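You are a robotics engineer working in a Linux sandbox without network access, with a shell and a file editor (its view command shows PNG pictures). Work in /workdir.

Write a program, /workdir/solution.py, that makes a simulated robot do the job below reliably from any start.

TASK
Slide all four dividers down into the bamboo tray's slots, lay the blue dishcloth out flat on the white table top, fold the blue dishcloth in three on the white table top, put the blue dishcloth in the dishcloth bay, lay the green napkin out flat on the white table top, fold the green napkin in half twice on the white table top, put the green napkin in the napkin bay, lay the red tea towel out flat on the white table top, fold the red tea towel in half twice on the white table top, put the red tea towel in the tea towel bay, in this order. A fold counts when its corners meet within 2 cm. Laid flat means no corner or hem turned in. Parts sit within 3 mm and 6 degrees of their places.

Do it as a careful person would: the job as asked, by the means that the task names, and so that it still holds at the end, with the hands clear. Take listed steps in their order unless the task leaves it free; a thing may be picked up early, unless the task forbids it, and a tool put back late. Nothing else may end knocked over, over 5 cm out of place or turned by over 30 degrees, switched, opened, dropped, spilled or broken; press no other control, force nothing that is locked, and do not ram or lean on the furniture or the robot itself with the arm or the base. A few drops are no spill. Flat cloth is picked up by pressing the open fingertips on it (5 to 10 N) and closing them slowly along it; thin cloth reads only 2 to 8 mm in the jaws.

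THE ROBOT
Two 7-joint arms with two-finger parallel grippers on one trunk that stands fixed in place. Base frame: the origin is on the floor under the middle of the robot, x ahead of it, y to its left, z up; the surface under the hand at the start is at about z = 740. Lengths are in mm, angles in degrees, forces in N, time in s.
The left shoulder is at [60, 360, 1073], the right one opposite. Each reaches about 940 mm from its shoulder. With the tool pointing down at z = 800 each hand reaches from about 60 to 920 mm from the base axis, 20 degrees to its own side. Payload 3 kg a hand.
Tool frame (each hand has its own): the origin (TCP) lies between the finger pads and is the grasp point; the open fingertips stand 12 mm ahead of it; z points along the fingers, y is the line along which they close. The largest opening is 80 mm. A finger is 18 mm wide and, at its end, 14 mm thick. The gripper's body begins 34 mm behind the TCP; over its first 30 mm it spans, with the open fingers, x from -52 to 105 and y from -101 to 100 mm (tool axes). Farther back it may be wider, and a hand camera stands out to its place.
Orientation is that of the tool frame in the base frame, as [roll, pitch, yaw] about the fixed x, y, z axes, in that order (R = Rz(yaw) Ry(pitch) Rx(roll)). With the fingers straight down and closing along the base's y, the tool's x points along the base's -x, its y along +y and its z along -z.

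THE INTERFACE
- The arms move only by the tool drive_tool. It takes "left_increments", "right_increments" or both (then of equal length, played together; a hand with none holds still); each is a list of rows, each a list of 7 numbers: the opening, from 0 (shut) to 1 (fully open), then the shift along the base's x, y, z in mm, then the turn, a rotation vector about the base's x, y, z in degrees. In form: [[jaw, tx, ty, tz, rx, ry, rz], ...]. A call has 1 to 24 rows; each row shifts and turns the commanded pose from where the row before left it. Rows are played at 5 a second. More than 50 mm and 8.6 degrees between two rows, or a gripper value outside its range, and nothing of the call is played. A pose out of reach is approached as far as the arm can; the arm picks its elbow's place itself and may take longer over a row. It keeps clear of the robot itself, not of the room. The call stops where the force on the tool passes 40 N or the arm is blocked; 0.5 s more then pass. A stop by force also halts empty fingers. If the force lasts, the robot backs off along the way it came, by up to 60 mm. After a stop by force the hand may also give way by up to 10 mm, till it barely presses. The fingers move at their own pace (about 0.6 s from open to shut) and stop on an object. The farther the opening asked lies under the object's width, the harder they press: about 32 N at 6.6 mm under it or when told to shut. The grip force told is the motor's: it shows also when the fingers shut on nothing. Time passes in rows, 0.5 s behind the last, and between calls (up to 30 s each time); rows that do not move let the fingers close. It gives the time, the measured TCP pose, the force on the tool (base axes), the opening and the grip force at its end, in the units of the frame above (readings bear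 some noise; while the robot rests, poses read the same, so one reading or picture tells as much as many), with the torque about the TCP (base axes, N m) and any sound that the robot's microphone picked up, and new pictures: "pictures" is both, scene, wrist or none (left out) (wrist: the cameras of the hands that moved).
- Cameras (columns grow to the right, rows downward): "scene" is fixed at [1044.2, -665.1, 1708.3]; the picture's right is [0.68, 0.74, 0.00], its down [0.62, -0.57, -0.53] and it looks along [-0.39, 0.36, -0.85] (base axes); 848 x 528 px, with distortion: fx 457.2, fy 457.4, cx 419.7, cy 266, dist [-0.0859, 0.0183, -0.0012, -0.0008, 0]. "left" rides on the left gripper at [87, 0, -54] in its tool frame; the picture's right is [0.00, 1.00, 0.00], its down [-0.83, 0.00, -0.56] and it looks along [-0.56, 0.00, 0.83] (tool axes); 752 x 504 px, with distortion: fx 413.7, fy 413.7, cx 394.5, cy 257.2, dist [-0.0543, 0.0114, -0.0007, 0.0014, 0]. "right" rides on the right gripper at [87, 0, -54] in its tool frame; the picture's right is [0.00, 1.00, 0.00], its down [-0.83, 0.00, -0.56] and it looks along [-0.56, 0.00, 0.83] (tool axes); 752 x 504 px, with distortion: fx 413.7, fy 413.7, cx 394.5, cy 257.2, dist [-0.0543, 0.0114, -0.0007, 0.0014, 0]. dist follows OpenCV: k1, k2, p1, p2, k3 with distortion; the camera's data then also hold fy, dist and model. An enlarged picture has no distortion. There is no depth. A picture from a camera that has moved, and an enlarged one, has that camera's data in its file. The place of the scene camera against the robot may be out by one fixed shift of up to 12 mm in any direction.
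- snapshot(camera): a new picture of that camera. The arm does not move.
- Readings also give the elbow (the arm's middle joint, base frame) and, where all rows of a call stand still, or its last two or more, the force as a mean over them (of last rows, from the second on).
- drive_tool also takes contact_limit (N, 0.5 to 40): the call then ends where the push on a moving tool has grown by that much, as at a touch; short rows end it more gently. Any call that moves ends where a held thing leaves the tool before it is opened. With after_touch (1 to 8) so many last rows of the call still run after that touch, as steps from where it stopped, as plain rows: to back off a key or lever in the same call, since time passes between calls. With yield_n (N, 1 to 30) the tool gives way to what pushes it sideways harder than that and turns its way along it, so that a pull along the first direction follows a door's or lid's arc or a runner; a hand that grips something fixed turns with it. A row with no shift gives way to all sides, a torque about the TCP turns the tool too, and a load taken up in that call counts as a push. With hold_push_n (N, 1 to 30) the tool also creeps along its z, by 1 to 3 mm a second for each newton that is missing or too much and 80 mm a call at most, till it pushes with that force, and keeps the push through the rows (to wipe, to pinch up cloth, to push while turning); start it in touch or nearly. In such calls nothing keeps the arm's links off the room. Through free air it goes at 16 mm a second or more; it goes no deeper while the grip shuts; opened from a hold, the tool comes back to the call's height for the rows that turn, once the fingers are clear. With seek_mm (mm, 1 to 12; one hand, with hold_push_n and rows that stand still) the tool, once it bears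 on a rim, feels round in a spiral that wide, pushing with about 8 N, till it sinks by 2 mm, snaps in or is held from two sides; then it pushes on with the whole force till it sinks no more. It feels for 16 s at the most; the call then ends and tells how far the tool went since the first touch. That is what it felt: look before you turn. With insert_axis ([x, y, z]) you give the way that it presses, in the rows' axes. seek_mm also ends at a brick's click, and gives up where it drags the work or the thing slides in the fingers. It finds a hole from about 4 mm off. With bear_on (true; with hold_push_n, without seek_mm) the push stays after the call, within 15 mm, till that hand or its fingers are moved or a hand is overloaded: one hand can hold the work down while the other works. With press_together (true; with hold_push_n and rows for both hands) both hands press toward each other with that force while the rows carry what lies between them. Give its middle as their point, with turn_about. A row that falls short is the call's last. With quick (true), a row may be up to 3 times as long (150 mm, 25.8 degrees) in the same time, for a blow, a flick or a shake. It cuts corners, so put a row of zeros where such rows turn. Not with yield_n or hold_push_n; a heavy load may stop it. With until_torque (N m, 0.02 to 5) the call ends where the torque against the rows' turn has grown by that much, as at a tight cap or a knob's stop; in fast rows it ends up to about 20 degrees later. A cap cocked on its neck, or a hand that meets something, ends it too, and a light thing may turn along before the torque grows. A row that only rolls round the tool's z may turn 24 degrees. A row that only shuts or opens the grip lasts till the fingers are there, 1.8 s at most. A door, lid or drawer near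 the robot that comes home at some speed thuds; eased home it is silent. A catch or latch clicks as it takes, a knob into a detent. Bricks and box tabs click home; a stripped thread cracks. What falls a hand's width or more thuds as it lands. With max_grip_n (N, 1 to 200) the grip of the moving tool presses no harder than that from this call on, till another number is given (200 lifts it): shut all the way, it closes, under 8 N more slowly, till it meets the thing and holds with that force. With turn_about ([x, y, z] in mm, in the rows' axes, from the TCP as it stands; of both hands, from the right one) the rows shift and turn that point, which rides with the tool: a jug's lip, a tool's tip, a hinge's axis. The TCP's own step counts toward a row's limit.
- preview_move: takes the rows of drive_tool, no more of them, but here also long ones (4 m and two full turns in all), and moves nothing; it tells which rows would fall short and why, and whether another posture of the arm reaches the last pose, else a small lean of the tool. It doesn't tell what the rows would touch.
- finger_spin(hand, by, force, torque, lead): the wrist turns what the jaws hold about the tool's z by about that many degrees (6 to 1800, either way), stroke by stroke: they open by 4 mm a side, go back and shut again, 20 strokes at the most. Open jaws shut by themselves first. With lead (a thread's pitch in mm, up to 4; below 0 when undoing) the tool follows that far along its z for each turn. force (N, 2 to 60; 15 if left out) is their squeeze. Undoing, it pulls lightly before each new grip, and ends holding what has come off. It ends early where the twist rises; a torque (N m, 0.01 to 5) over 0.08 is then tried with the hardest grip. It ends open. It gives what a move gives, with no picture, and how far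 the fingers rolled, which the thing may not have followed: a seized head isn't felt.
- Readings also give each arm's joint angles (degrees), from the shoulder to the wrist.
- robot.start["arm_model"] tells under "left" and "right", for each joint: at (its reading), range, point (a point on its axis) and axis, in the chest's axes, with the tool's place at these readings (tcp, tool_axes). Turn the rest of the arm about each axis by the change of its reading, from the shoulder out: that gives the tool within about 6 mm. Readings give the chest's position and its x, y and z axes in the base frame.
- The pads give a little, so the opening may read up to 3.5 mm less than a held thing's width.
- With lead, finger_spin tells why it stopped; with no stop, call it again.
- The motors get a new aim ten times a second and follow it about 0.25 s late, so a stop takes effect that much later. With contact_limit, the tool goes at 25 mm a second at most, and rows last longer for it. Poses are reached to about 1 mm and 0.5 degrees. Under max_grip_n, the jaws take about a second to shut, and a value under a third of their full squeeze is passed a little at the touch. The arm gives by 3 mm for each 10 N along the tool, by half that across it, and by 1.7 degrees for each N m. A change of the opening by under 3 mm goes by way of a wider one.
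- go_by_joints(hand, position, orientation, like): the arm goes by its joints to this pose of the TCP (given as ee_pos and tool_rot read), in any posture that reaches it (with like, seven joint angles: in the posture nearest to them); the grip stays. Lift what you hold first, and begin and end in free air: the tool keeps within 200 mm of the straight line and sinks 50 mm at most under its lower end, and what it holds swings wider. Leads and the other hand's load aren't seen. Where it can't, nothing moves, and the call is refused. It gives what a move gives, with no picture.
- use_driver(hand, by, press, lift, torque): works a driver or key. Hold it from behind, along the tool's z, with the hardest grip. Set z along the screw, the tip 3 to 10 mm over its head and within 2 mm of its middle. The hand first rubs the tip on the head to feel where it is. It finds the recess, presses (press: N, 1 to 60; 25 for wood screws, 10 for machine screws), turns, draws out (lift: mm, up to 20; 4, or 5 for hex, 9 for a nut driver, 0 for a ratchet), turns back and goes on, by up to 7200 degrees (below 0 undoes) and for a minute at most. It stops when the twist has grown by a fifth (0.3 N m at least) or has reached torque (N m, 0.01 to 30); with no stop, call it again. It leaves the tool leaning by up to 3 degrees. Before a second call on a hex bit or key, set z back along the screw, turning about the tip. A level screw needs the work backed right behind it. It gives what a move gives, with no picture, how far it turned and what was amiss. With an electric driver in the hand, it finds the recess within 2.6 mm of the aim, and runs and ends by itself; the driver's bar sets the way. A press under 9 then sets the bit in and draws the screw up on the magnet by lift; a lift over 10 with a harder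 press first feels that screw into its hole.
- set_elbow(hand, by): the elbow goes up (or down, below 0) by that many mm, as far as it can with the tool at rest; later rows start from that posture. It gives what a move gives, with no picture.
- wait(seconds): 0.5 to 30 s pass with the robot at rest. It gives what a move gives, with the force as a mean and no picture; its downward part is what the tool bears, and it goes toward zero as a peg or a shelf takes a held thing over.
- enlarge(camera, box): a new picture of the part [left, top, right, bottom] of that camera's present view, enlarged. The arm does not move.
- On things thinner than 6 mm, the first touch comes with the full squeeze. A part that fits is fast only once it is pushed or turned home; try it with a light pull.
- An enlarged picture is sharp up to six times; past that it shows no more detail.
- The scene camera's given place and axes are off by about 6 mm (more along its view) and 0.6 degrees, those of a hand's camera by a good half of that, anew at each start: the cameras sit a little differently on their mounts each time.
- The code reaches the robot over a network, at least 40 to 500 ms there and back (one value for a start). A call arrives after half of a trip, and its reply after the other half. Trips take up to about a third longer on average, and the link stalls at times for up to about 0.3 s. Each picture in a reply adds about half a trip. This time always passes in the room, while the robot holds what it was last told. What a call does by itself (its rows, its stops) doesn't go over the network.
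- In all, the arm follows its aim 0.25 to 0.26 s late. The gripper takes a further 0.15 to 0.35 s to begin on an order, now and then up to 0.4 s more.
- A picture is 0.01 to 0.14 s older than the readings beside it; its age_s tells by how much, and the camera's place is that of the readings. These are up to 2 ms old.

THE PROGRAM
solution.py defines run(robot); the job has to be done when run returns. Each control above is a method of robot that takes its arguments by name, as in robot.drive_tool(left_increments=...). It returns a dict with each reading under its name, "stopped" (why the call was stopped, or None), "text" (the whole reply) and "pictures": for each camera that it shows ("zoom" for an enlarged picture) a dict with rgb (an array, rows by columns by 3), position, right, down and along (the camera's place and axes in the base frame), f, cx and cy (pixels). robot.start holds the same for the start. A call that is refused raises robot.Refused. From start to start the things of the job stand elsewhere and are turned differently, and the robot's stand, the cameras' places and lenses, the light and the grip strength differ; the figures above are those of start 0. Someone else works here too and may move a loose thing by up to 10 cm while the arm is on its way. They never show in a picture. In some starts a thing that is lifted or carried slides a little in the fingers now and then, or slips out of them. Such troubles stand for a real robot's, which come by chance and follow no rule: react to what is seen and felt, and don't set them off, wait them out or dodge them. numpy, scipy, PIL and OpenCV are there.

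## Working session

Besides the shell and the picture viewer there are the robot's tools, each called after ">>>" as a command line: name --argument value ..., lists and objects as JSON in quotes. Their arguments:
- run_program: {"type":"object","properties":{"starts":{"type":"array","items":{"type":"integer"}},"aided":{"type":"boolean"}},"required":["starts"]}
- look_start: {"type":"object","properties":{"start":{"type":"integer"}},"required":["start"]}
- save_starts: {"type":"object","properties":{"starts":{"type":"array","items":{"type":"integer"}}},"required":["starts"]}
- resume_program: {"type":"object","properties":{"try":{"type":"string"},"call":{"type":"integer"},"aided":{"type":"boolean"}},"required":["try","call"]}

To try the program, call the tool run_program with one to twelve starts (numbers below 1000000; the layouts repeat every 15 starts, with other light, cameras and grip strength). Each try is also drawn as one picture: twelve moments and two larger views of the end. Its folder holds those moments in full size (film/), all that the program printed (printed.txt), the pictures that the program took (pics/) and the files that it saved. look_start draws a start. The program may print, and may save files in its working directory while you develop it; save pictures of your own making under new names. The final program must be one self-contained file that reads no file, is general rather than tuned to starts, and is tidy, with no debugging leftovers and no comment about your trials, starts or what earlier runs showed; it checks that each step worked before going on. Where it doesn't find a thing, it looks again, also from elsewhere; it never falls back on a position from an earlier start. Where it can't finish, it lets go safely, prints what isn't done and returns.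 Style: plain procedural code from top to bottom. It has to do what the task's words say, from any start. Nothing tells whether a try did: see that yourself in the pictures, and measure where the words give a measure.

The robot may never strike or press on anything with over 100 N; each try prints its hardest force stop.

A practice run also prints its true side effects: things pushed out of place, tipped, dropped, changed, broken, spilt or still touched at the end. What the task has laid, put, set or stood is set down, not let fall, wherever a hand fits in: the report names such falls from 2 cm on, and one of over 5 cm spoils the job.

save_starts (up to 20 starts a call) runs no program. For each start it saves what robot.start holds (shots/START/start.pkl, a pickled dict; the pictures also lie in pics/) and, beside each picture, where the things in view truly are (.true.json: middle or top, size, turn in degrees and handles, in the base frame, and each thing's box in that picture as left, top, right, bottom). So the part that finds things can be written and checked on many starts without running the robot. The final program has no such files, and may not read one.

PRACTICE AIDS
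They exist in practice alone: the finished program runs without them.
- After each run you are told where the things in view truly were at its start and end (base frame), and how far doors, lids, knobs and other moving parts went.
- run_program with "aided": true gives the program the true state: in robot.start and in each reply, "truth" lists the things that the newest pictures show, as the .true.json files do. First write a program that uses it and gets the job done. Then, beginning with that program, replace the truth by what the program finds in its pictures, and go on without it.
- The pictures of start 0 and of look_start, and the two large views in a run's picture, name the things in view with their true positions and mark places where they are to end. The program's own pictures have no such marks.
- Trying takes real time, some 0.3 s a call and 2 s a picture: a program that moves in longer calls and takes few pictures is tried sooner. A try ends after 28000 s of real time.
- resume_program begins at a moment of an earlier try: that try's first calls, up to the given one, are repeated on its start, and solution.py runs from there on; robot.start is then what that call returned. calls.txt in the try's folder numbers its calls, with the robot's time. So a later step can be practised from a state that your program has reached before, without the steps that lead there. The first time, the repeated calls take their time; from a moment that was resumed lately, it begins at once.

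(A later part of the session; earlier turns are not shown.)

```bash
cd /workdir && cat src/d_dividers.py
```

```text
# ---------------------------------------------------------------- putting the dividers in

GRIP_HEIGHT = 36.0
CARRY_HEIGHT = TABLE + TRAY_RIM + GRIP_HEIGHT + 22


def survey():
    """Find the table's edge and the tray, and learn how the right camera sits on its mount."""
    views, pose = [], None
    for target, tilt in (((700, -480), 24), ((620, -300), 0), ((620, -650), 0)):
        if pose is None:
            views.append(look("right", target, 500, 0, park("left"), tilts=(tilt,)))
            state["edge"] = table_edge(views)
            pose = None if state["edge"] is None else search_tray(views)
    for _ in range(3):
        if pose is None:
            return False
        views = [look("right", pose[:2] + [20, 0], 420, 170),
                 look("right", pose[:2] + [0, 20], 420, 90),
                 look("right", pose[:2] + [-100, 20], 300, 50, tilts=(34,)),
                 look("right", pose[:2] + [-110, 0], 380, 0, tilts=(20,))]
        pose = search_tray(views[1:2])
        if pose is not None:
            pose = fit_outline(views[1:2], TRAY, pose, (16, 6))[0]
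            pose, points, mount = fit_outline(views, TRAY, pose, (14, 8, 4, 2), calibrate=True)
            views = [remounted(v, mount) for v in views]
            if all(len(fit_outline([v], TRAY, pose, (2,), free=[])[1]) > 30 for v in views):
                break
    else:
        return False
    state["mount"]["right"] = mount
    state["edge"] = table_edge(views) or state["edge"]
    state["tray"] = pose
    labels = [placed(pose, [[(side * x + dx, y, TRAY_FLOOR) for y in range(-44, 45, 2)]
                            for x in BAYS.values() for dx in (-5, 0, 5)]) for side in (1, -1)]
    lettering = [np.abs(np.diff(sample(views[1]["logs"], project(views[1], p))[..., 0], 2)).mean() for p in labels]
    state["way round"] = 1 if lettering[0] > lettering[1] else -1
    print("calibrated", pose, len(points), mount, lettering, state["edge"])
    return True


def locate_tray():
    """Measure the tray's pose anew; gives the picture, or None where the tray isn't found."""
    for height, yaw in ((420, 90), (480, 150), (500, 30)):
        view = look("right", state["tray"][:2] + [0, 20], height, yaw)
        pose, points, _ = fit_outline([view], tray_shape(), state["tray"], (10, 4, 2))
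        if not tray_is_pinned(points):
            pose = search_tray([view])
            if pose is None:
                continue
            pose, points, _ = fit_outline([view], tray_shape(), pose, (24, 10, 4, 2))
        if tray_is_pinned(points):
            state["tray"] = pose
            print("tray", pose[[0, 1, 3]], len(points))
            return view
    return None


def slot_place(n, tray=None):
    return placed(state["tray"] if tray is None else tray, [slot_offset(n), 0, 0])


def holds(hand, width):
    return abs(opening(hand) - width) < 4


def let_go_of_wood(hand="right", gap=28):
    go(way(hand, jaw=gap), way(hand, at(aim(hand)[0], max(aim(hand)[0][2], CARRY_HEIGHT) + 10), speed=200))


def slide_tray(goal):
    """Slide the tray over the table to a pose, by the seated divider that is best in reach."""
    def ease(n):
        ends = [slot_place(n, pose) + (TRAY_RIM + 30) * UP for pose in (state["tray"], goal)]
        return min(0, *[reach_margin("right", p, DOWN) for p in ends]) - abs(slot_offset(n)) / 50

    n = max(state["filled"], key=ease)
    grip, R = slot_place(n) + (TRAY_FLOOR + GRIP_HEIGHT - 4) * UP, tool(state["tray"][3] + 90)
    go(way("right", at(grip, CARRY_HEIGHT), R, 36, speed=450))
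    if not go(way("right", grip + 25 * UP), way("right", grip, speed=60))["stopped"]:
        go(way("right", jaw=0))
        if holds("right", DIVIDER_THICKNESS):
            go(way("right", at(slot_place(n, goal), grip[2]), tool(goal[3] + 90), speed=110))
            state["tray"] = goal.copy()
    let_go_of_wood()


def finger_room(p, R, gap, others):
    """How far the open fingers stay from the tray and from the other dividers."""
    points = [(x, side * (gap / 2 + y), z) for x in (-9, 9) for side in (-1, 1)
              for y, z in ((0, 12), (7, 12), (14, 12), (7, 4), (14, 4), (14, -4), (19, -11), (24, -18), (12, -18), (30, -28))]
    things = [(tray_shape(), state["tray"])] + [(DIVIDER, other) for other in others]
    return min(distance_to(shape, pose, p + np.array(points) @ R.T).min() for shape, pose in things)


def free_spot(views, others):
    """The pose in which a divider could stand clear of everything, where both hands reach it."""
    box = (state["edge"] + 15, 800, state["tray"][1] + 100, state["tray"][1] + 700)
    grid = plane_grid(box, TABLE + 20, 5.0)
    free = (table_map(views, box, TABLE, 5.0, lambda logs: is_table(logs) | is_walnut(logs)) > 0.4) & ~inside_tray(grid, 5)
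    for other in others:
        free &= distance_to(DIVIDER, other, grid) > 3
    room = 5 * ndimage.distance_transform_edt(np.pad(ndimage.binary_closing(free, iterations=1), 1))[1:-1, 1:-1]
    far = np.maximum(np.linalg.norm(grid[..., :2] + [0, 55] - SHOULDER["left"][:2], axis=-1) - 740, 0)
    best = (-np.inf, None)
    for yaw in range(60, 121, 3):
        line = np.zeros((61, 61), bool)
        line[tuple(np.int32(np.outer(heading(yaw)[:2], np.arange(-30, 31)) + 30.5))] = True
        score = np.minimum(ndimage.minimum_filter(room, footprint=line, mode="constant"), 55) - far / 3 - abs(yaw - 90) / 8
        if score.max() > best[0]:
            best = (score.max(), np.r_[grid.reshape(-1, 3)[score.argmax()], yaw, 0, 0])
    return best[1]


def stand_divider_down(hand, spot, R):
    """Stand the held divider on the table with the fingers over this spot, pressed level, and let go."""
    height = max(aim(hand)[0][2], CARRY_HEIGHT + 20)
    go(way(hand, at(aim(hand)[0], height), speed=120), way(hand, at(spot, height), R, speed=200))
    if holds(hand, DIVIDER_THICKNESS):
        go(way(hand, at(spot, TABLE + 75), speed=120))
        go(way(hand, at(spot, TABLE + 14), speed=25), contact_limit=8)
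    let_go_of_wood(hand, 24)


def fetch_divider(pose):
    """Draw a divider that stands beyond upright reach nearer, with the hand leaning out to it."""
    yaw = pose[3] % 180
    choices = [(lean, along) for lean in range(0, 23, 2) for along in sorted(range(-120, 121, 20), key=abs)]
    choices.sort(key=lambda c: c[0] + abs(c[1]) / 12)
    margins = [reach_margin("right", placed(pose, [along, 0, 13]), tool(yaw, lean, yaw - 90)) for lean, along in choices]
    lean, along = choices[int(np.argmax(np.minimum(margins, 1)))]
    grip, R = placed(pose, [along, 0, 13]), tool(yaw, lean, yaw - 90)
    print("fetch", pose[[0, 1, 3]], lean, along)
    go(way("right", grip - 80 * R[:, 2] - 15 * heading(yaw - 90), R, 44, speed=450))
    if not go(way("right", grip - 25 * R[:, 2]), way("right", grip, speed=100))["stopped"]:
        go(way("right", jaw=0))
        if holds("right", DIVIDER_THICKNESS):
            nearer = grip + [min(720 - pose[0], -60), 10, 1]
            go(way("right", grip + [-25, 0, 2], speed=80), way("right", nearer, tool(yaw), speed=120))
            go(way("right", nearer - 10 * UP, speed=25), contact_limit=4)
    let_go_of_wood(gap=36)


def pick_divider(pose):
    """Measure a standing divider from right above, and lift it by its middle. Gives its pose, or None."""
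    view = look("right", pose, 390, pose[3] % 180)
    near = standing_dividers([view], (pose[0] - 150, pose[0] + 150, pose[1] - 250, pose[1] + 250))
    near.sort(key=lambda p: distance_to(DIVIDER, p, pose[:3]))
    if not near or np.linalg.norm(near[0][:2] - pose[:2]) > 40:
        return None
    pose, points, _ = fit_outline([view], DIVIDER, near[0], (3, 2))
    print("pick", pose[[0, 1, 3]], len(points), (points[:, 1] > 5).sum(), (points[:, 1] < -5).sum(), (points[:, 0] > 149).sum(), (points[:, 0] < -149).sum())
    if min((points[:, 1] > 5).sum(), (points[:, 1] < -5).sum()) < 5 or (np.abs(points[:, 0]) > 149).sum() < 3:
        return None
    grip, R = at(pose, TABLE + GRIP_HEIGHT), tool(pose[3] % 180)
    gap = next((gap for gap in (34, 28, 23) if finger_room(grip, R, gap, near[1:]) > 5), 19)
    go(way("right", grip + 100 * UP, R, 60, speed=450), pictures="wrist")
    again, points, _ = fit_outline([view_of("right")], DIVIDER, pose, (10, 4))
    if len(points) < 12 or np.linalg.norm(again[:2] - pose[:2]) > 7:
        print("   again", again - pose, len(points))
        return None
    go(way("right", grip + 22 * UP, jaw=gap), way("right", rows=1))
    if not go(way("right", grip + 12 * UP), way("right", grip, speed=60))["stopped"]:
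        go(way("right", jaw=0))
        if holds("right", DIVIDER_THICKNESS):
            state["off middle"] = (position("right") - pose[:3]) @ heading(pose[3] % 180)
            go(way("right", at(grip, CARRY_HEIGHT), speed=150))
            return pose
    let_go_of_wood(gap=gap)
    return None


def insert_divider(n):
    """Slide the held divider into slot n.

    It is rolled so that one lower edge dips between the ribs, shifted along itself till both ends are
    inside the walls, shifted across till it meets the ribs, and then stood upright and pushed down."""
    yaw = state["tray"][3]
    across, along = heading(yaw), heading(yaw + 90)
    upright = tool(yaw + 90)
    low_edge = upright.T @ (-6 * across - GRIP_HEIGHT * UP)
    middle = slot_place(n) + state["off middle"] * along

    def rolled(edge, roll, **pace):
        R = turn(across, -1.0) @ tool(yaw + 90, roll, yaw)
        return way("right", edge - R @ low_edge, R, **pace)

    edge = middle - 3 * across - 3 * along + (TRAY_RIM + 5) * UP
    if holds("right", DIVIDER_THICKNESS):
        go(way("right", at(middle, CARRY_HEIGHT), upright, speed=220), rolled(edge + 6 * UP, 15), rolled(edge, 15))
    if not holds("right", DIVIDER_THICKNESS):
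        return False
    z0 = position("right")[2]
    go(rolled(edge, 15, rows=7), rolled(edge + 7 * along, 15, rows=6), rolled(edge + 2.5 * along, 15, rows=4),
       rolled(edge + 2.5 * along - 11 * across, 15, rows=7), hold_push_n=3)
    z1 = position("right")[2]
    edge = aim("right")[0] + aim("right")[1] @ low_edge
    go(*[rolled(edge, roll) for roll in (12, 9, 6, 3, 0)], hold_push_n=3)
    z2 = position("right")[2]
    seat = TABLE + TRAY_FLOOR + GRIP_HEIGHT
    if holds("right", DIVIDER_THICKNESS):
        go(way("right", at(aim("right")[0] + 0.5 * across, seat - 6), upright, speed=25), contact_limit=8)
    print("insert", n, np.round([z1 - z0, z2 - z0, position("right")[2] - seat], 1), (position("right") - middle)[:2], opening("right"))
    if not holds("right", DIVIDER_THICKNESS) or position("right")[2] > seat + 3:
        return False
    go(way("right", at(middle, seat), speed=25))
    let_go_of_wood()
    return True


def turn_divider_over(spot):
    """Pass a divider that the right hand holds flat to the left one, which stands it on its edge."""
    giving, taking = tool(180, 45, 90), tool(0, 45, -90)
    p = np.array([700.0, state["tray"][1] + TRAY_WIDTH + 70, 880.0])
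    grip = p + [-110, 0, 0] + 6 * giving[:, 2] - 10 * taking[:, 2]
    go(way("right", at(p, 900), tool(135), speed=200), both(way("right", p, giving), way("left", grip - 130 * taking[:, 2], taking, 64)))
    if holds("right", DIVIDER_HEIGHT):
        go(way("left", grip, speed=100))
        go(way("left", jaw=0))
    print("handover", opening("left"), opening("right"), state["reply"]["left_force"])
    go(way("right", jaw=75), way("right", p - 80 * giving[:, 2], speed=150), way("right", p + [-60, -230, 130], tool(110), speed=400))
    if holds("left", DIVIDER_THICKNESS):
        go(way("left", R=tool(0)))
        stand_divider_down("left", spot[:3] + (110 - state["off middle"]) * heading(spot[3]), tool(spot[3] - 180))
    go(way("left", at(aim("left")[0], 950), jaw=80, speed=400), park("left"))


def rescue_divider(views, standing):
    """Find a divider that lies or leans somewhere, and stand it on the table. Gives whether one was moved."""
    y = state["tray"][1]
    views = views + [look("right", (x, y + 40), 430, 90) for x in (500, 640, 800)]
    strays = stray_dividers(views, (250, 1100, y - 260, y + 700), standing)
    print("strays", np.round(strays, 1).tolist())
    if not strays:
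        return False
    pose, yaw = strays[0], strays[0][3] % 180
    close = [look("right", pose[:3] + side * heading(yaw + 90), 380, yaw) for side in (120, 0)]
    guesses = [pose, pose + [0, 0, 0, 0, 0, 90]] + stray_dividers(close, (pose[0] - 180, pose[0] + 180, pose[1] - 220, pose[1] + 220), standing)[:1]
    strays = best_dividers(close + views, guesses, (8, 4, 2), ANYHOW, 0.5, standing)
    print("closer", np.round(strays, 1).tolist())
    if not strays:
        return False
    pose, yaw = strays[0], strays[0][3] % 180
    axis = axes_of(pose)[:, 0] * -np.sign(axes_of(pose)[:, 0] @ heading(yaw))
    sine, cosine = np.abs(heading(pose[5])[1::-1])
    width, height = 12 * cosine + 41 * sine, 41 * cosine + 12 * sine
    flat, R, choices = width > height, tool(yaw), []
    for along in range(-15, 91, 15) if flat else range(-75, 76, 15):
        p = pose[:3] + along * axis + (height / 2 - 6) * UP
        p[2] = max(p[2], TABLE + FINGERTIP + 1.5 + TRAY_FLOOR * inside_tray(p, 35))
        for play in (22, 15, 9):
            room = min(finger_room(p, R, width + play, standing), play / 2, reach_margin("right", p, R) + 15)
            choices.append((room - abs(along - 55 * flat) / 30, room, along, width + play, p))
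    _, room, along, gap, grip = max(choices, key=lambda c: c[0])
    print("rescue", flat, room, along, gap, grip)
    if room < 1:
        return False
    spot = free_spot(views, standing)
    print("spot", spot)
    go(way("right", grip + 70 * UP, R, gap, speed=450), way("right", grip + 30 * UP))
    go(way("right", grip, speed=25), contact_limit=10)
    go(way("right", jaw=0))
    state["off middle"] = along
    print("gripped", opening("right"), position("right") - grip)
    if opening("right") > 8:
        go(way("right", at(grip, max(grip[2] + 40, CARRY_HEIGHT) + 45), speed=100))
    if holds("right", DIVIDER_HEIGHT):
        turn_divider_over(spot)
    elif opening("right") > 8:
        stand_divider_down("right", spot[:3] - along * heading(spot[3]), tool(spot[3]))
    else:
        let_go_of_wood()
    return True


def put_in_dividers():
    """Fill the four slots, nearest first; the tray is drawn nearer for a slot beyond reach, and put back."""
    filled, waiting, doubt, home = state["filled"], [], False, state["tray"].copy()
    for _ in range(30):
        if len(filled) == 4:
            break
        if not waiting:
            y = state["tray"][1] + TRAY_WIDTH / 2 + 210
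            views = [look("right", (x, y), 430, 90, tilts=(12, 24, 34)) for x in (540, 760)]
            waiting = standing_dividers(views, (0, 1100, y - 320, y + 420), 1.6 if doubt else 0.8)
            print("loose", np.round(waiting, 1)[:, [0, 1, 3]].tolist() if waiting else [])
            doubt = False
            if len(waiting) + len(filled) < 4 and locate_tray() is not None and rescue_divider(views, waiting):
                waiting = []
            if not waiting:
                continue
        waiting.sort(key=lambda p: reach_margin("right", p[:3], DOWN))
        pose = waiting.pop()
        if reach_margin("right", at(pose, TABLE + GRIP_HEIGHT + 100), DOWN) < 8:
            fetch_divider(pose)
            waiting = []
            continue
        n = min((k for k in range(4) if k not in filled), key=lambda k: slot_place(k)[0])
        short = next(d for d in range(0, 600, 5) if reach_margin("right", at(slot_place(n), CARRY_HEIGHT) - [d, 0, 0], DOWN) > -3)
        if short and filled and locate_tray() is not None:
            slide_tray(state["tray"] - [short + 10, 0, 0, 0, 0, 0])
        if locate_tray() is None:
            break
        pose = pick_divider(pose)
        if pose is not None and insert_divider(n):
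            filled.append(n)
            continue
        waiting, doubt = [], True
        if holds("right", DIVIDER_THICKNESS):
            stand_divider_down("right", pose, tool(pose[3] % 180))
        else:
            go(way("right", at(aim("right")[0], CARRY_HEIGHT + 60)))
    for _ in range(3):
        if locate_tray() is None or not filled or np.abs(state["tray"] - home).max() < 8 and abs(state["tray"][3] - home[3]) < 3:
            break
        slide_tray(home)
    return len(filled) == 4


def calibrate_left_camera():
    """Learn how the left camera sits on its mount, from the tray, whose pose is known."""
    x, y = state["tray"][:2]
    go(way("right", [330, -620, 1100], tool(60), speed=450))
    views = []
    for eye, yaw, tilt in (((x - 130, y + 380, 1060), -90, 34), ((x - 270, y + 300, 1100), -45, 34),
                           ((x - 110, y + 400, 1150), -110, 25)):
        go(way("left", *camera_pose(eye, yaw, tilt), 80, speed=450), pictures="wrist")
        views.append(view_of("left"))
    _, points, state["mount"]["left"] = fit_outline(views, tray_shape(), state["tray"], (14, 8, 4, 2), [], True)
    print("left", len(points), state["mount"]["left"])
```

```bash
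cd /workdir && cat src/c_wood.py; cat mont.py rounds.py fake2.py fake.py
```

```text
# ---------------------------------------------------------------- finding the tray and the dividers

# A pose is (x, y, z, yaw, pitch, roll), with the thing's own x along its long side.
# A shape is a list of boxes (x0, x1, y0, y1, z0, z1) in the thing's own axes, each with the test for its colour.
TRAY_LENGTH, TRAY_WIDTH, TRAY_FLOOR, TRAY_RIM = 504.0, 316.0, 5.0, 46.0
TRAY = [((-252, 252, -158, 158, 0, 5), is_bamboo), ((-252, 252, -158, -150, 0, 46), is_bamboo),
        ((-252, 252, 150, 158, 0, 46), is_bamboo)]
SLOTS = (-240.5, -113.5, 59.5, 240.0)
BAYS = {"blue dishcloth": -177.0, "green napkin": -27.0, "red tea towel": 150.0}
DIVIDER_LENGTH, DIVIDER_THICKNESS, DIVIDER_HEIGHT = 299.0, 12.0, 41.0
DIVIDER = [((-149.5, 149.5, -6, 6, -20.5, 20.5), is_walnut)]
ON_TABLE, ANYHOW = [0, 1, 3], [0, 1, 2, 3, 4, 5]


def axes_of(pose):
    return Rotation.from_euler("ZYX", pose[3:6], degrees=True).as_matrix()


def placed(pose, points):
    """Points given in a thing's own axes, in the base frame."""
    return np.asarray(points, float) @ axes_of(pose).T + pose[:3]


def own_axes(pose, points):
    return (np.asarray(points, float) - pose[:3]) @ axes_of(pose)


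def distance_to(shape, pose, points):
    """How far each point is from a thing."""
    own = own_axes(pose, points)
    return np.min([np.linalg.norm(own - np.clip(own, box[::2], box[1::2]), axis=-1) for box, _ in shape], 0)


def slot_offset(n):
    return SLOTS[n] * state["way round"]


def tray_shape():
    """The tray with the dividers that sit in it."""
    return TRAY + [((slot_offset(n) - 6, slot_offset(n) + 6, -149.5, 149.5, 5, 46), is_walnut) for n in state["filled"]]


def outline_points(shape, k, eye):
    """Points on the edges of box k that are outlines from the eye: (places, edge directions, the box's middle there)."""
    limits = np.reshape(shape[k][0], (3, 2)).astype(float)
    found = []
    for a in range(3):
        b, c = (a + 1) % 3, (a + 2) % 3
        length = limits[a, 1] - limits[a, 0]
        for i, j in ((0, 0), (0, 1), (1, 0), (1, 1)):
            facing = [(eye[m] - limits[m, n]) * (2 * n - 1) > 0 for m, n in ((b, i), (c, j))]
            if facing[0] != facing[1] and length > 10:
                for t in np.linspace(limits[a, 0] + 3.5, limits[a, 1] - 3.5, int(max(5, length / 10))):
                    p, middle = np.zeros(3), limits.mean(1)
                    p[[a, b, c]], middle[a] = (t, limits[b, i], limits[c, j]), t
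                    found.append((p, np.eye(3)[a], middle))
    found = np.array(found)
    for box, _ in shape[:k] + shape[k + 1:]:
        with np.errstate(divide="ignore", invalid="ignore"):
            hits = (np.reshape(box, (3, 2)).T[:, None] + [[[-1.5]], [[1.5]]] - eye) / (found[:, 0] - eye)
        found = found[~(hits.min(0).max(1) < np.minimum(hits.max(0).min(1), 1.0))]
    return found[:, 0], found[:, 1], found[:, 2]


def measure_outline(view, shape, k, pose, reach):
    """Where the colour of box k ends near its expected outline: model points, their pixels, and the outward normals."""
    points, directions, middles = outline_points(shape, k, own_axes(pose, view["position"]))
    if not len(points):
        return np.zeros((0, 3)), np.zeros((0, 2)), np.zeros((0, 2))
    pixel = project(view, placed(pose, points))
    along = project(view, placed(pose, points + directions)) - pixel
    along /= np.maximum(np.linalg.norm(along, axis=1, keepdims=True), 1e-9)
    normal = along[:, ::-1] * [1, -1]
    normal *= np.sign(((pixel - project(view, placed(pose, middles))) * normal).sum(1, keepdims=True))
    offsets = np.arange(-reach - 4, reach + 4.1, 0.5)
    lines = pixel[:, None] + offsets[None, :, None] * normal[:, None]
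    colour = np.mean([sample(view["colour"], lines + m * along[:, None], 1) for m in (-2, -1, 0, 1, 2)], 0)
    usable, logs = sample(view["valid"], lines) > 0.99, np.log(colour)
    inside = shape[k][1](logs)
    edge = usable[:, :-16] & usable[:, 16:] & (inside[:, :-16] | inside[:, 3:-13]) & ~inside[:, 16:]
    step = np.linalg.norm(np.sqrt(colour[:, 6:-10]) - np.sqrt(colour[:, 10:-6]), axis=-1)
    strength = step * edge * (1 - 0.5 * (offsets[8:-8] / reach) ** 2)
    kept, best = np.flatnonzero(strength.max(1) > 0.04), strength.argmax(1)
    window = colour[kept[:, None], best[kept, None] + np.arange(3, 14)]
    change = window[:, :1] - window[:, -1:]
    share = np.clip(((window - window[:, -1:]) * change).sum(2) / np.maximum((change ** 2).sum(2), 1e-9), 0, 1)
    shifts = offsets[best[kept] + 3] + 0.5 * (share.sum(1) - 0.5)
    return points[kept], pixel[kept] + shifts[:, None] * normal[kept], normal[kept]


def fit_outline(views, shape, pose, reaches, free=ON_TABLE, calibrate=False):
    """Refine a pose on the pictures' edges. Gives the pose, the edge points that agree, and the camera's mount."""
    start, free = np.r_[pose, np.zeros(6)], list(free) + list(range(6, 12)) * calibrate
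    spread = np.array([20, 20, 10, 5, 5, 8, 2, 2, 2, 0.3, 0.3, 0.3])[free]
    best = start

    def changed(steps):
        values = start.copy()
        values[free] += steps * spread
        return values

    def mounted(values):
        return [remounted(v, values[6:]) for v in views] if calibrate else views

    def misses(steps):
        values = changed(steps)
        parts = [((project(v, placed(values, points)) - pixels) * normals).sum(1)
                 for v, (points, pixels, normals) in zip(mounted(values), edges)]
        return np.concatenate(parts + [steps])

    steps = np.zeros(len(free))
    for reach in reaches:
        edges = [[np.concatenate(part) for part in
                  zip(*[measure_outline(v, shape, k, best, reach) for k in range(len(shape))])] for v in mounted(best)]
        if free:
            steps = optimize.least_squares(misses, steps, loss="cauchy", f_scale=reach / 3, ftol=1e-3, xtol=1e-3).x
            best = changed(steps)
    points = np.concatenate([e[0] for e in edges])
    return best[:6], points[np.abs(misses(steps)[:len(points)]) < 1.2], best[6:]


def best_rectangle(score, box, step, length, width, rim, bearings):
    """The pose at which a rectangle covers the most of the score while its rim covers the least."""
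    half = int((math.hypot(length, width) / 2 + rim) / step) + 1
    xs, ys = np.meshgrid(*[np.arange(-half, half + 1) * step] * 2, indexing="ij")
    best = (-np.inf, None)
    for angle in bearings:
        u = heading(angle)
        beyond = np.maximum(np.abs(xs * u[0] + ys * u[1]) - length / 2, np.abs(ys * u[0] - xs * u[1]) - width / 2)
        inside = np.clip(0.5 - beyond / step, 0, 1)
        ring = np.clip(0.5 - (beyond - rim) / step, 0, 1) - inside
        kernel = inside / inside.sum() - 0.5 * ring / ring.sum()
        response = cv2.filter2D(np.float32(score), -1, np.float32(kernel), borderType=cv2.BORDER_CONSTANT)
        i, j = np.unravel_index(response.argmax(), response.shape)
        if response[i, j] > best[0]:
            best = (response[i, j], np.array([box[0] + i * step, box[2] + j * step, TABLE, angle, 0, 0]))
    return best


def table_edge(views):
    """The x of the table's near edge, or None."""
    box = (330, 700, -700, 700)
    white = table_map(views, box, TABLE, 2, is_table)
    dark, pale = white < 0.3, white > 0.7
    rise = (dark[:-6] & dark[2:-4] & pale[4:-2] & pale[6:]).sum(1)
    return box[0] + 2 * (np.convolve(rise, np.ones(2), "same").argmax() + 3.0) if rise.max() > 40 else None


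def search_tray(views):
    """The tray's rough pose from its colour, or None."""
    box = (150, 1150, -950, 50)
    score = np.nan_to_num(2 * table_map(views, box, TABLE + 20, 8, lambda logs: is_bamboo(logs) | is_walnut(logs)) - 1)
    score[:int((state["edge"] + 10 - box[0]) / 8)] = 0
    value, pose = best_rectangle(score, box, 8, TRAY_LENGTH, TRAY_WIDTH + 10, 30, np.arange(-39, 40, 3.0))
    return pose if value > 0.45 else None


def tray_is_pinned(points):
    """Whether the edge points found fix the tray both lengthwise and across."""
    across = (np.abs(points[:, 1]) > 157).sum()
    return (np.abs(points[:, 1]) < 149).sum() >= 20 and across >= 25


def inside_tray(points, margin=0.0):
    own = own_axes(state["tray"], points)
    return (np.abs(own[..., 0]) < TRAY_LENGTH / 2 + margin) & (np.abs(own[..., 1]) < TRAY_WIDTH / 2 + margin)


def bars(cells, width, step):
    """The middles and bearings of bars of a divider's length and of this width that the points fill."""
    if len(cells) < 100:
        return []
    origin = cells.mean(0)
    cells = cells - origin
    half = int(np.linalg.norm(cells, axis=1).max()) + width
    counts = np.array([np.bincount(np.int32(cells @ heading(a + 90) + half + 0.5), minlength=2 * half + 2)
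                       for a in np.arange(180) + 0.37], float)
    kernel = np.r_[[-0.06 * width] * 5, 0, 0, np.ones(width - 1), 0, 0, [-0.06 * width] * 5]
    response = ndimage.convolve1d(counts, kernel, axis=1) * step * step / (width * DIVIDER_LENGTH)
    peaks = np.argwhere((response == ndimage.maximum_filter(response, (9, 15))) & (response > 0.25))
    found = []
    for angle, offset in sorted(peaks, key=lambda k: -response[tuple(k)])[:7]:
        u, v = heading(angle + 0.37), heading(angle + 90.37)
        along = cells[np.abs(cells @ v - (offset - half)) < width / 2] @ u
        filled = np.convolve(np.bincount(np.int32(along - along.min())), np.ones(int(DIVIDER_LENGTH)))
        middle = along.min() + np.flatnonzero(filled >= 0.99 * filled.max()).mean() + 1 - DIVIDER_LENGTH / 2
        found.append((origin + middle * u + (offset - half) * v, angle + 0.37))
    return found


def spine(pose):
    return placed(pose, [(x, 0, 0) for x in range(-140, 141, 10)])


def best_dividers(views, guesses, reaches, free, least, known):
    """Those guesses that the pictures bear out once they are refined, the best first."""
    rated = []
    for guess in guesses:
        pose, points, _ = fit_outline(views, DIVIDER, guess, reaches, free)
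        shown = np.concatenate([seen(v, spine(pose)) for v in views])
        walnut = np.concatenate([is_walnut(sample(v["logs"], project(v, spine(pose)))) for v in views])
        lowest = pose[2] - np.abs(axes_of(pose)[2]) @ DIVIDER[0][0][1::2]
        borne = TABLE - 6 < lowest < TABLE + TRAY_RIM + 8 and (pose[0] > state["edge"] or inside_tray(pose[:3]))
        if borne and shown.sum() >= 15 and walnut[shown].mean() > 0.8 and len(points) > least * shown.sum():
            rated.append((len(points), pose))
    found = []
    for _, pose in sorted(rated, key=lambda r: -r[0]):
        others = [(DIVIDER, other) for other in known + found] + [(tray_shape(), state["tray"])]
        if all((distance_to(shape, where, spine(pose)) < 2).mean() < 0.2 for shape, where in others):
            found.append(pose)
    return found


def standing_dividers(views, box, least=0.8):
    """The dividers that stand on the table within the box (x0, x1, y0, y1); least is how plainly they must show."""
    box = (max(box[0], state["edge"] - 2), *box[1:])
    grid = plane_grid(box, TABLE + DIVIDER_HEIGHT / 2, 2.0)
    layers = np.array([table_map(views, box, TABLE + z, 2.0, is_walnut) for z in (12, 37)])
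    solid = ~(layers < 0.9).any(0) & np.isfinite(layers).any(0) & ~inside_tray(grid, 5)
    guesses = [np.r_[middle, angle, 0, 0] for middle, angle in bars(grid[solid], 12, 2.0)]
    return best_dividers(views, guesses, (5, 2), ON_TABLE, least, [])


def stray_dividers(views, box, standing):
    """The dividers that lie or lean anywhere within the box, on the table or the tray, the plainest first."""
    guesses = []
    for z in (8, 24, 40, 56):
        grid = plane_grid(box, TABLE + z, 3.0)
        solid = (table_map(views, box, TABLE + z, 3.0, is_walnut) > 0.9) & ((grid[..., 0] > state["edge"]) | inside_tray(grid))
        cells = grid[solid]
        for shape, pose in [(DIVIDER, other) for other in standing] + [(tray_shape()[3:], state["tray"])]:
            if shape and len(cells):
                cells = cells[distance_to(shape, pose, cells + (25 - z) * UP) > 6]
        for width, roll in ((12, 0), (36, 90)):
            guesses += [np.r_[middle, angle, 0, roll] for middle, angle in bars(cells, width, 3.0)[:2]]
    return best_dividers(views, guesses, (14, 7, 3, 2), ANYHOW, 0.7, standing)
import sys, cv2, numpy as np
def mont(files, out, cols=2, w=752, label=True):
    ims=[]
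    for f in files:
        im=cv2.imread(f) if isinstance(f,str) else f
        h=int(round(im.shape[0]*w/im.shape[1]))
        im=cv2.resize(im,(w,h),interpolation=cv2.INTER_AREA)
        if label and isinstance(f,str): cv2.putText(im,f.split('/')[-1][:-4],(4,14),0,0.5,(0,255,255),1)
        ims.append(im)
    H=max(i.shape[0] for i in ims)
    ims=[cv2.copyMakeBorder(i,0,H-i.shape[0],0,0,0) for i in ims]
    while len(ims)%cols: ims.append(np.zeros_like(ims[0]))
    cv2.imwrite(out,np.vstack([np.hstack(ims[k:k+cols]) for k in range(0,len(ims),cols)]))
if __name__=='__main__':
    mont(sys.argv[3:], 'tmp/m.png', int(sys.argv[1]), int(sys.argv[2]))
import sys, glob, mont, cv2, numpy as np
run, cols, w = sys.argv[1], int(sys.argv[2]), int(sys.argv[3]); ims = []
for k in sys.argv[4:]:
    fs = sorted(glob.glob(f'runs/{run}_start{k}/r*.png'), key=lambda f: int(''.join(c for c in f.split('/')[-1] if c.isdigit())))
    row = [cv2.imread(f) for f in fs]
    while len(row) % cols: row.append(np.zeros((460, 460, 3), np.uint8))
    ims += [cv2.resize(i, (460, 460)) for i in row]
mont.mont(ims, 'tmp/m.png', cols, w)
import sys, os, fake, numpy as np, json, pickle
src = open('/workdir/solution.py').read().replace('dev.quiet(globals())', 'np.set_printoptions(precision=1, suppress=True, linewidth=200)')
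for a in sys.argv[3:]: src = src.replace(*a.split('=>'))
ns = {}; exec(src, ns)
k = int(sys.argv[1].split('start')[-1])
f = fake.Fake(os.path.abspath(sys.argv[1]), k, lambda s, h: 3.0)
f.start['truth'] = json.load(open(f'/workdir/shots/{k % 15}/pics/000_scene.true.json'))['things']
d = f.drive_tool
def drive(**kw):
    r = d(**kw); r['pictures']['scene'] = f.start['pictures']['scene']; return r
f.drive_tool = drive; f.enlarge = lambda **kw: {}; f.preview_move = lambda **kw: {'text': ''}
os.makedirs(f'/workdir/tmp/start{sys.argv[2]}', exist_ok=True); os.chdir(f'/workdir/tmp/start{sys.argv[2]}'); ns['run'](f)
"""A stand-in robot that replays a run's pictures by nearest camera place: catches crashes before a real run."""
import glob, json, pickle, sys, numpy as np, dev
from scipy.spatial.transform import Rotation
class Fake:
    class Refused(Exception): pass
    def __init__(s, folder, start, width=lambda s, h: 12):
        s.start = pickle.load(open(f'/workdir/shots/{start % 15}/start.pkl', 'rb')); s.r = dict(s.start); s.width = width
        s.files = {h: sorted(glob.glob(f'{folder}/pics/*_{h}.png')) for h in ('left', 'right')}
        s.meta = {h: [json.load(open(f[:-4] + '.json')) for f in s.files[h]] for h in s.files}
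    def drive_tool(s, pictures=None, **kw):
        r = dict(s.r); r['pictures'] = {}; r['stopped'] = None; r['text'] = ''
        for h in ('left', 'right'):
            rows = kw.get(h + '_increments')
            if not rows: continue
            assert len(rows) <= 24
            p = np.array(r[h + '_ee_pos']); R = Rotation.from_euler('xyz', r[h + '_tool_rot'], degrees=True)
            k = 3 if kw.get('quick') else 1
            for row in rows:
                assert np.linalg.norm(row[1:4]) <= 50 * k + 1e-6 and np.linalg.norm(row[4:]) <= 8.6 * k, row
                p = p + row[1:4]; R = Rotation.from_rotvec(row[4:], degrees=True) * R
            r[h + '_ee_pos'] = p.round(1).tolist(); r[h + '_tool_rot'] = R.as_euler('xyz', degrees=True).round(1).tolist()
            r[h + '_grip_width'] = max(80 * rows[-1][0], s.width(s, h))
            if pictures:
                eye = p + R.apply([87, 0, -54]); right = R.apply([0, 1, 0])
                i = int(np.argmin([np.linalg.norm(eye - m['position']) + 300 * np.linalg.norm(right - m['right']) for m in s.meta[h]]))
                r['pictures'][h] = dev.load(s.files[h][i])
        s.r = r
        return r
if __name__ == '__main__':
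    import os
    ns = {}; exec(open('/workdir/solution.py').read().replace('dev.quiet(globals())', 'np.set_printoptions(precision=1, suppress=True, linewidth=200)'), ns)
    f = Fake(os.path.abspath(sys.argv[1]), int(sys.argv[1].split('start')[-1])); os.chdir('/workdir/tmp'); ns['run'](f)
```

```bash
cd /workdir && grep -n "pinch" runs/013_start53/notes.txt | head -20; cut -c1-330 runs/013_start53/calls.log | sed -n 20,60p
```

```text
5:[26] pinch 48 0 [758.7   2.1] [757.6   6.2   8. ] 7.3
10:[35] pinch 48 0 [796.1   0.2 770.6   0.2] [787.8   0.7   0.  756.4   6.8   2.7] 2.8
13:[42] pinch 58 0 [804.1   0.9 773.3   0.2] [796.1  -0.3   0.1 759.3   6.5   2.1] 6.8
16:[49] pinch 68 0 [823.9   0.9 799.3   0.3] [818.1  -0.4   0.  794.   -0.6   0. ] 2.0
19:[56] pinch 58 0 [802.5   0.6 769.8   0.4] [799.3  -0.1   0.2 768.5   0.    0.1] 1.8
22:[63] pinch 68 0 [825.3   0.4 800.3   1. ] [821.3  -0.3   0.  794.7  -0.1   0. ] 2.1
25:[70] pinch 48 0 [753.9   6.6 755.5   6.7] [754.    6.1   7.1 755.7   7.7   7.9] 8.2
31:[80] pinch 48 0 [754.8   6.8 754.9   4.2] [755.    7.1   0.  755.2   6.4   7.6] 7.1
20 real 199 sim 82.3 drive_tool rows 11 {'quick': True} | l [423.5, 472.3, 1054.9] [179.8, 0.0, 179.7] f [-0.3, 0.1, 0.2] w 69.8 | r [618.9, 1.8, 765.8] [179.7, 0.0, -90.0] f [0.0, 0.2, 1.6] w 4.5
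21 real 235 sim 87.5 drive_tool rows 19 {'quick': True} | r [796.0, -605.5, 945.5] [-178.2, -0.9, -90.1] f [-0.2, -0.4, -0.1] w 70.1
22 real 245 sim 91.9 drive_tool rows 14 {'pictures': 'wrist', 'quick': True} | l [621.8, 334.6, 1123.8] [179.8, -34.3, 0.4] f [-0.2, -0.7, 0.6] w 77.5 | r [420.2, -468.7, 1053.6] [-179.9, 0.5, -179.7] f [0.3, 0.2, -0.5] w 70.1
23 real 250 sim 96.4 drive_tool rows 12 {'quick': True} | l [719.1, 422.7, 844.5] [179.9, 0.3, 153.5] f [1.8, -0.5, -0.1] w 47.7 | r [420.8, -468.8, 1050.6] [179.8, -0.3, 179.9] f [0.1, -0.6, 0.0] w 70.1
24 real 256 sim 97.9 drive_tool rows 4 {} | l [719.2, 424.8, 763.6] [-180.0, 0.1, 153.5] f [0.3, 0.5, 3.0] w 47.7
25 real 262 sim 99.7 drive_tool rows 5 {'hold_push_n': 7} | l [719.6, 424.9, 758.7] [-180.0, 0.1, 153.5] f [0.63, -0.01, 3.37] w 47.7
26 real 292 sim 107.0 drive_tool rows 3 {'hold_push_n': 7} | l [720.0, 424.9, 757.6] [-179.8, 0.3, 153.1] f [-0.61, -0.2, 6.8] w 8.0
27 real 318 sim 112.0 drive_tool rows 17 {} | l [897.8, 298.9, 1180.5] [154.7, 25.9, 129.0] f [0.14, -0.28, -0.05] w 4.5
28 real 339 sim 116.0 drive_tool rows 16 {} | l [551.2, -50.9, 764.6] [179.5, 0.4, 135.3] f [2.1, -0.5, 7.8] w 4.6
29 real 347 sim 118.1 drive_tool rows 7 {} | l [534.1, -67.1, 761.1] [179.7, 0.2, 135.0] f [0.3, -0.14, 0.12] w 48.0
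30 real 350 sim 119.4 drive_tool rows 2 {} | l [534.6, -67.6, 830.5] [179.6, 0.3, 135.0] f [-0.3, -0.2, 0.8] w 48.0
31 real 358 sim 122.5 drive_tool rows 11 {'pictures': 'wrist', 'quick': True} | l [526.3, 39.2, 1126.9] [-179.7, -34.5, -0.2] f [0.1, -0.3, -0.4] w 79.8 | r [419.8, -469.9, 1050.4] [180.0, 0.0, 179.9] f [-0.9, 1.2, 0.5] w 70.1
32 real 363 sim 127.3 drive_tool rows 7 {'quick': True} | l [804.6, 140.0, 843.7] [180.0, -0.1, 14.6] f [-0.1, 0.2, 0.0] w 48.0 | r [549.9, -65.5, 844.8] [-179.8, 0.0, -90.8] f [1.1, 0.4, 1.0] w 48.0
33 real 365 sim 128.7 drive_tool rows 4 {} | l [805.0, 140.9, 810.8] [180.0, -0.1, 14.6] f [0.9, -0.5, 0.0] w 48.0 | r [550.8, -66.1, 784.6] [-179.8, 0.0, -90.7] f [0.2, 0.4, 0.9] w 48.0
34 real 368 sim 130.4 drive_tool rows 5 {'hold_push_n': 7} | l [804.7, 142.2, 796.1] [180.0, -0.1, 14.6] f [0.0, 0.08, -0.15] w 48.0 | r [550.5, -65.6, 770.6] [-179.7, 0.0, -90.8] f [0.16, 0.07, -0.05] w 48.0
35 real 380 sim 133.2 drive_tool rows 3 {'hold_push_n': 7} | l [804.3, 143.6, 787.8] [180.0, -0.1, 14.6] f [-0.14, 0.08, 0.27] w 0.0 | r [551.1, -65.5, 756.4] [-179.7, 0.1, -90.8] f [0.31, 0.1, 4.88] w 2.7
36 real 388 sim 135.7 drive_tool rows 1 {} | l [804.4, 143.7, 787.8] [180.0, -0.1, 14.6] f [-0.16, -0.09, 0.08] w 48.0 | r [551.1, -65.5, 757.0] [-179.7, 0.1, -90.8] f [-0.32, 0.0, 0.9] w 48.3
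37 real 394 sim 137.6 drive_tool rows 2 {} | l [804.4, 142.0, 857.1] [180.0, -0.1, 14.6] f [-0.8, -0.6, -0.6] w 48.0 | r [551.8, -67.2, 820.8] [-179.8, 0.0, -90.8] f [0.2, -0.8, 1.1] w 48.4
38 real 401 sim 140.6 drive_tool rows 7 {'pictures': 'wrist', 'quick': True} | l [528.8, 38.3, 1127.1] [-179.7, -34.3, -0.2] f [0.2, -0.8, -0.9] w 79.9 | r [419.6, -466.4, 1051.7] [179.8, -0.1, -179.9] f [-0.6, 0.0, -0.4] w 48.4
39 real 406 sim 144.8 drive_tool rows 7 {'quick': True} | l [802.8, 130.9, 843.1] [178.9, -1.4, 16.1] f [0.2, 0.3, 0.8] w 57.9 | r [572.5, -70.9, 843.3] [-180.0, -0.1, -88.8] f [0.9, 0.6, 0.1] w 58.3
40 real 408 sim 146.2 drive_tool rows 4 {} | l [805.1, 131.5, 815.5] [179.3, -1.2, 16.1] f [0.9, 0.5, -0.1] w 57.9 | r [571.7, -71.2, 784.8] [-179.8, 0.1, -88.8] f [-0.4, -0.6, -0.9] w 58.3
41 real 411 sim 147.8 drive_tool rows 5 {'hold_push_n': 7} | l [804.9, 132.9, 804.1] [179.3, -1.2, 16.1] f [0.24, -0.15, 0.02] w 57.9 | r [571.4, -70.2, 773.3] [-179.8, 0.2, -88.8] f [0.2, 0.23, 0.12] w 58.3
42 real 436 sim 154.6 drive_tool rows 3 {'hold_push_n': 7} | l [805.1, 134.5, 796.1] [179.3, -1.2, 16.1] f [0.06, 0.08, -0.05] w 0.1 | r [572.0, -70.2, 759.3] [-179.7, 0.1, -88.8] f [-0.7, 0.25, 5.29] w 2.1
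43 real 458 sim 161.3 drive_tool rows 1 {} | l [805.1, 134.5, 796.0] [179.3, -1.2, 16.4] f [0.05, 0.01, 0.0] w 57.5 | r [572.0, -70.2, 760.3] [-179.8, 0.0, -88.8] f [0.06, 0.04, 0.41] w 58.5
44 real 462 sim 162.6 drive_tool rows 2 {} | l [805.4, 133.7, 865.4] [179.3, -1.2, 16.4] f [0.1, -0.4, 0.0] w 57.5 | r [571.8, -71.9, 823.4] [-179.8, 0.0, -88.8] f [-0.1, 0.2, -0.3] w 58.5
45 real 469 sim 165.5 drive_tool rows 7 {'pictures': 'wrist', 'quick': True} | l [528.3, 35.9, 1126.1] [-179.8, -34.1, -0.2] f [0.9, -0.1, -0.4] w 79.8 | r [419.8, -468.3, 1054.2] [180.0, 0.3, -179.7] f [-0.2, 0.6, 0.2] w 58.5
46 real 474 sim 169.9 drive_tool rows 7 {'quick': True} | l [807.4, 127.2, 844.8] [178.9, -1.5, 16.8] f [0.7, 0.8, 0.1] w 68.2 | r [557.0, -88.7, 841.6] [179.9, -0.3, -88.7] f [0.2, -0.4, -0.6] w 68.2
47 real 475 sim 170.9 drive_tool rows 4 {} | l [806.8, 127.8, 837.3] [178.9, -1.5, 16.8] f [-0.8, -0.1, 0.6] w 68.2 | r [556.9, -87.5, 813.5] [-180.0, -0.2, -88.7] f [-0.5, 0.8, 0.0] w 68.2
48 real 478 sim 172.6 drive_tool rows 5 {'hold_push_n': 7} | l [807.7, 129.2, 823.9] [178.9, -1.5, 16.8] f [-0.19, -0.09, -0.02] w 68.2 | r [557.0, -87.3, 799.3] [-180.0, -0.1, -88.7] f [0.1, 0.17, -0.04] w 68.2
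49 real 481 sim 174.6 drive_tool rows 3 {'hold_push_n': 7} | l [807.3, 130.4, 818.1] [178.9, -1.6, 16.8] f [-0.04, -0.25, -0.11] w 0.0 | r [556.7, -86.8, 794.0] [-180.0, -0.1, -88.7] f [-0.15, -0.07, -0.1] w 0.0
50 real 483 sim 176.2 drive_tool rows 1 {} | l [807.1, 130.0, 818.0] [178.9, -1.5, 16.8] f [-0.01, 0.06, 0.06] w 68.4 | r [556.8, -87.1, 793.9] [-180.0, -0.1, -88.7] f [0.01, 0.06, -0.15] w 67.4
51 real 486 sim 177.4 drive_tool rows 2 {} | l [808.2, 129.2, 887.3] [178.9, -1.6, 16.8] f [0.7, 0.5, -0.4] w 68.4 | r [557.6, -88.1, 864.9] [-180.0, -0.1, -88.7] f [-0.3, 0.1, -0.1] w 67.4
52 real 495 sim 180.3 drive_tool rows 7 {'pictures': 'wrist', 'quick': True} | l [529.1, 40.1, 1126.0] [179.9, -34.2, 0.4] f [-0.3, 0.3, -0.1] w 80.1 | r [421.1, -470.5, 1049.4] [179.8, 0.3, -179.9] f [-0.8, -0.2, -0.5] w 67.4
53 real 500 sim 184.5 drive_tool rows 7 {'quick': True} | l [805.4, 132.7, 846.9] [178.5, -1.4, 22.7] f [0.6, -0.1, -0.4] w 58.0 | r [581.7, 32.4, 843.4] [180.0, 0.0, -156.6] f [-0.5, -0.2, -0.6] w 57.3
54 real 502 sim 185.9 drive_tool rows 4 {} | l [805.8, 134.0, 814.2] [179.2, -1.0, 23.0] f [-1.1, 0.2, 0.3] w 58.0 | r [580.0, 32.0, 785.0] [-179.9, -0.1, -157.1] f [-0.8, 0.6, 0.4] w 57.3
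55 real 508 sim 187.6 drive_tool rows 5 {'hold_push_n': 7} | l [805.9, 135.1, 802.5] [179.2, -1.0, 23.0] f [0.29, 0.1, 0.26] w 58.0 | r [579.4, 31.1, 769.8] [-179.9, 0.0, -157.1] f [0.07, 0.12, -0.02] w 57.3
56 real 515 sim 189.4 drive_tool rows 3 {'hold_push_n': 7} | l [805.9, 135.4, 799.3] [179.2, -1.0, 23.0] f [0.14, -0.14, 0.03] w 0.2 | r [579.5, 31.6, 768.5] [-179.9, 0.0, -157.1] f [0.36, -0.07, 0.08] w 0.1
57 real 520 sim 190.9 drive_tool rows 1 {} | l [805.9, 135.3, 799.4] [179.2, -1.0, 23.0] f [-0.16, 0.07, -0.14] w 57.8 | r [579.5, 31.6, 768.6] [-179.9, 0.0, -157.1] f [0.14, -0.08, 0.09] w 57.5
58 real 525 sim 192.0 drive_tool rows 2 {} | l [806.4, 134.5, 869.4] [179.3, -1.0, 23.0] f [0.7, 1.0, -0.8] w 57.8 | r [579.5, 33.2, 838.8] [-179.9, 0.0, -157.1] f [-0.8, -0.4, -0.6] w 57.5
59 real 531 sim 195.0 drive_tool rows 7 {'pictures': 'wrist', 'quick': True} | l [528.9, 39.9, 1126.4] [179.9, -34.1, 0.3] f [0.4, -0.2, -0.2] w 79.9 | r [418.4, -469.8, 1048.9] [179.9, 0.0, -180.0] f [0.4, 0.1, -0.1] w 57.5
60 real 539 sim 200.0 drive_tool rows 8 {'quick': True} | l [806.0, 124.2, 846.3] [179.0, -1.8, 17.1] f [-1.3, -0.1, 0.4] w 68.0 | r [557.6, -86.6, 843.5] [179.8, -0.1, -87.6] f [-0.2, 0.0, 0.6] w 67.6
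```

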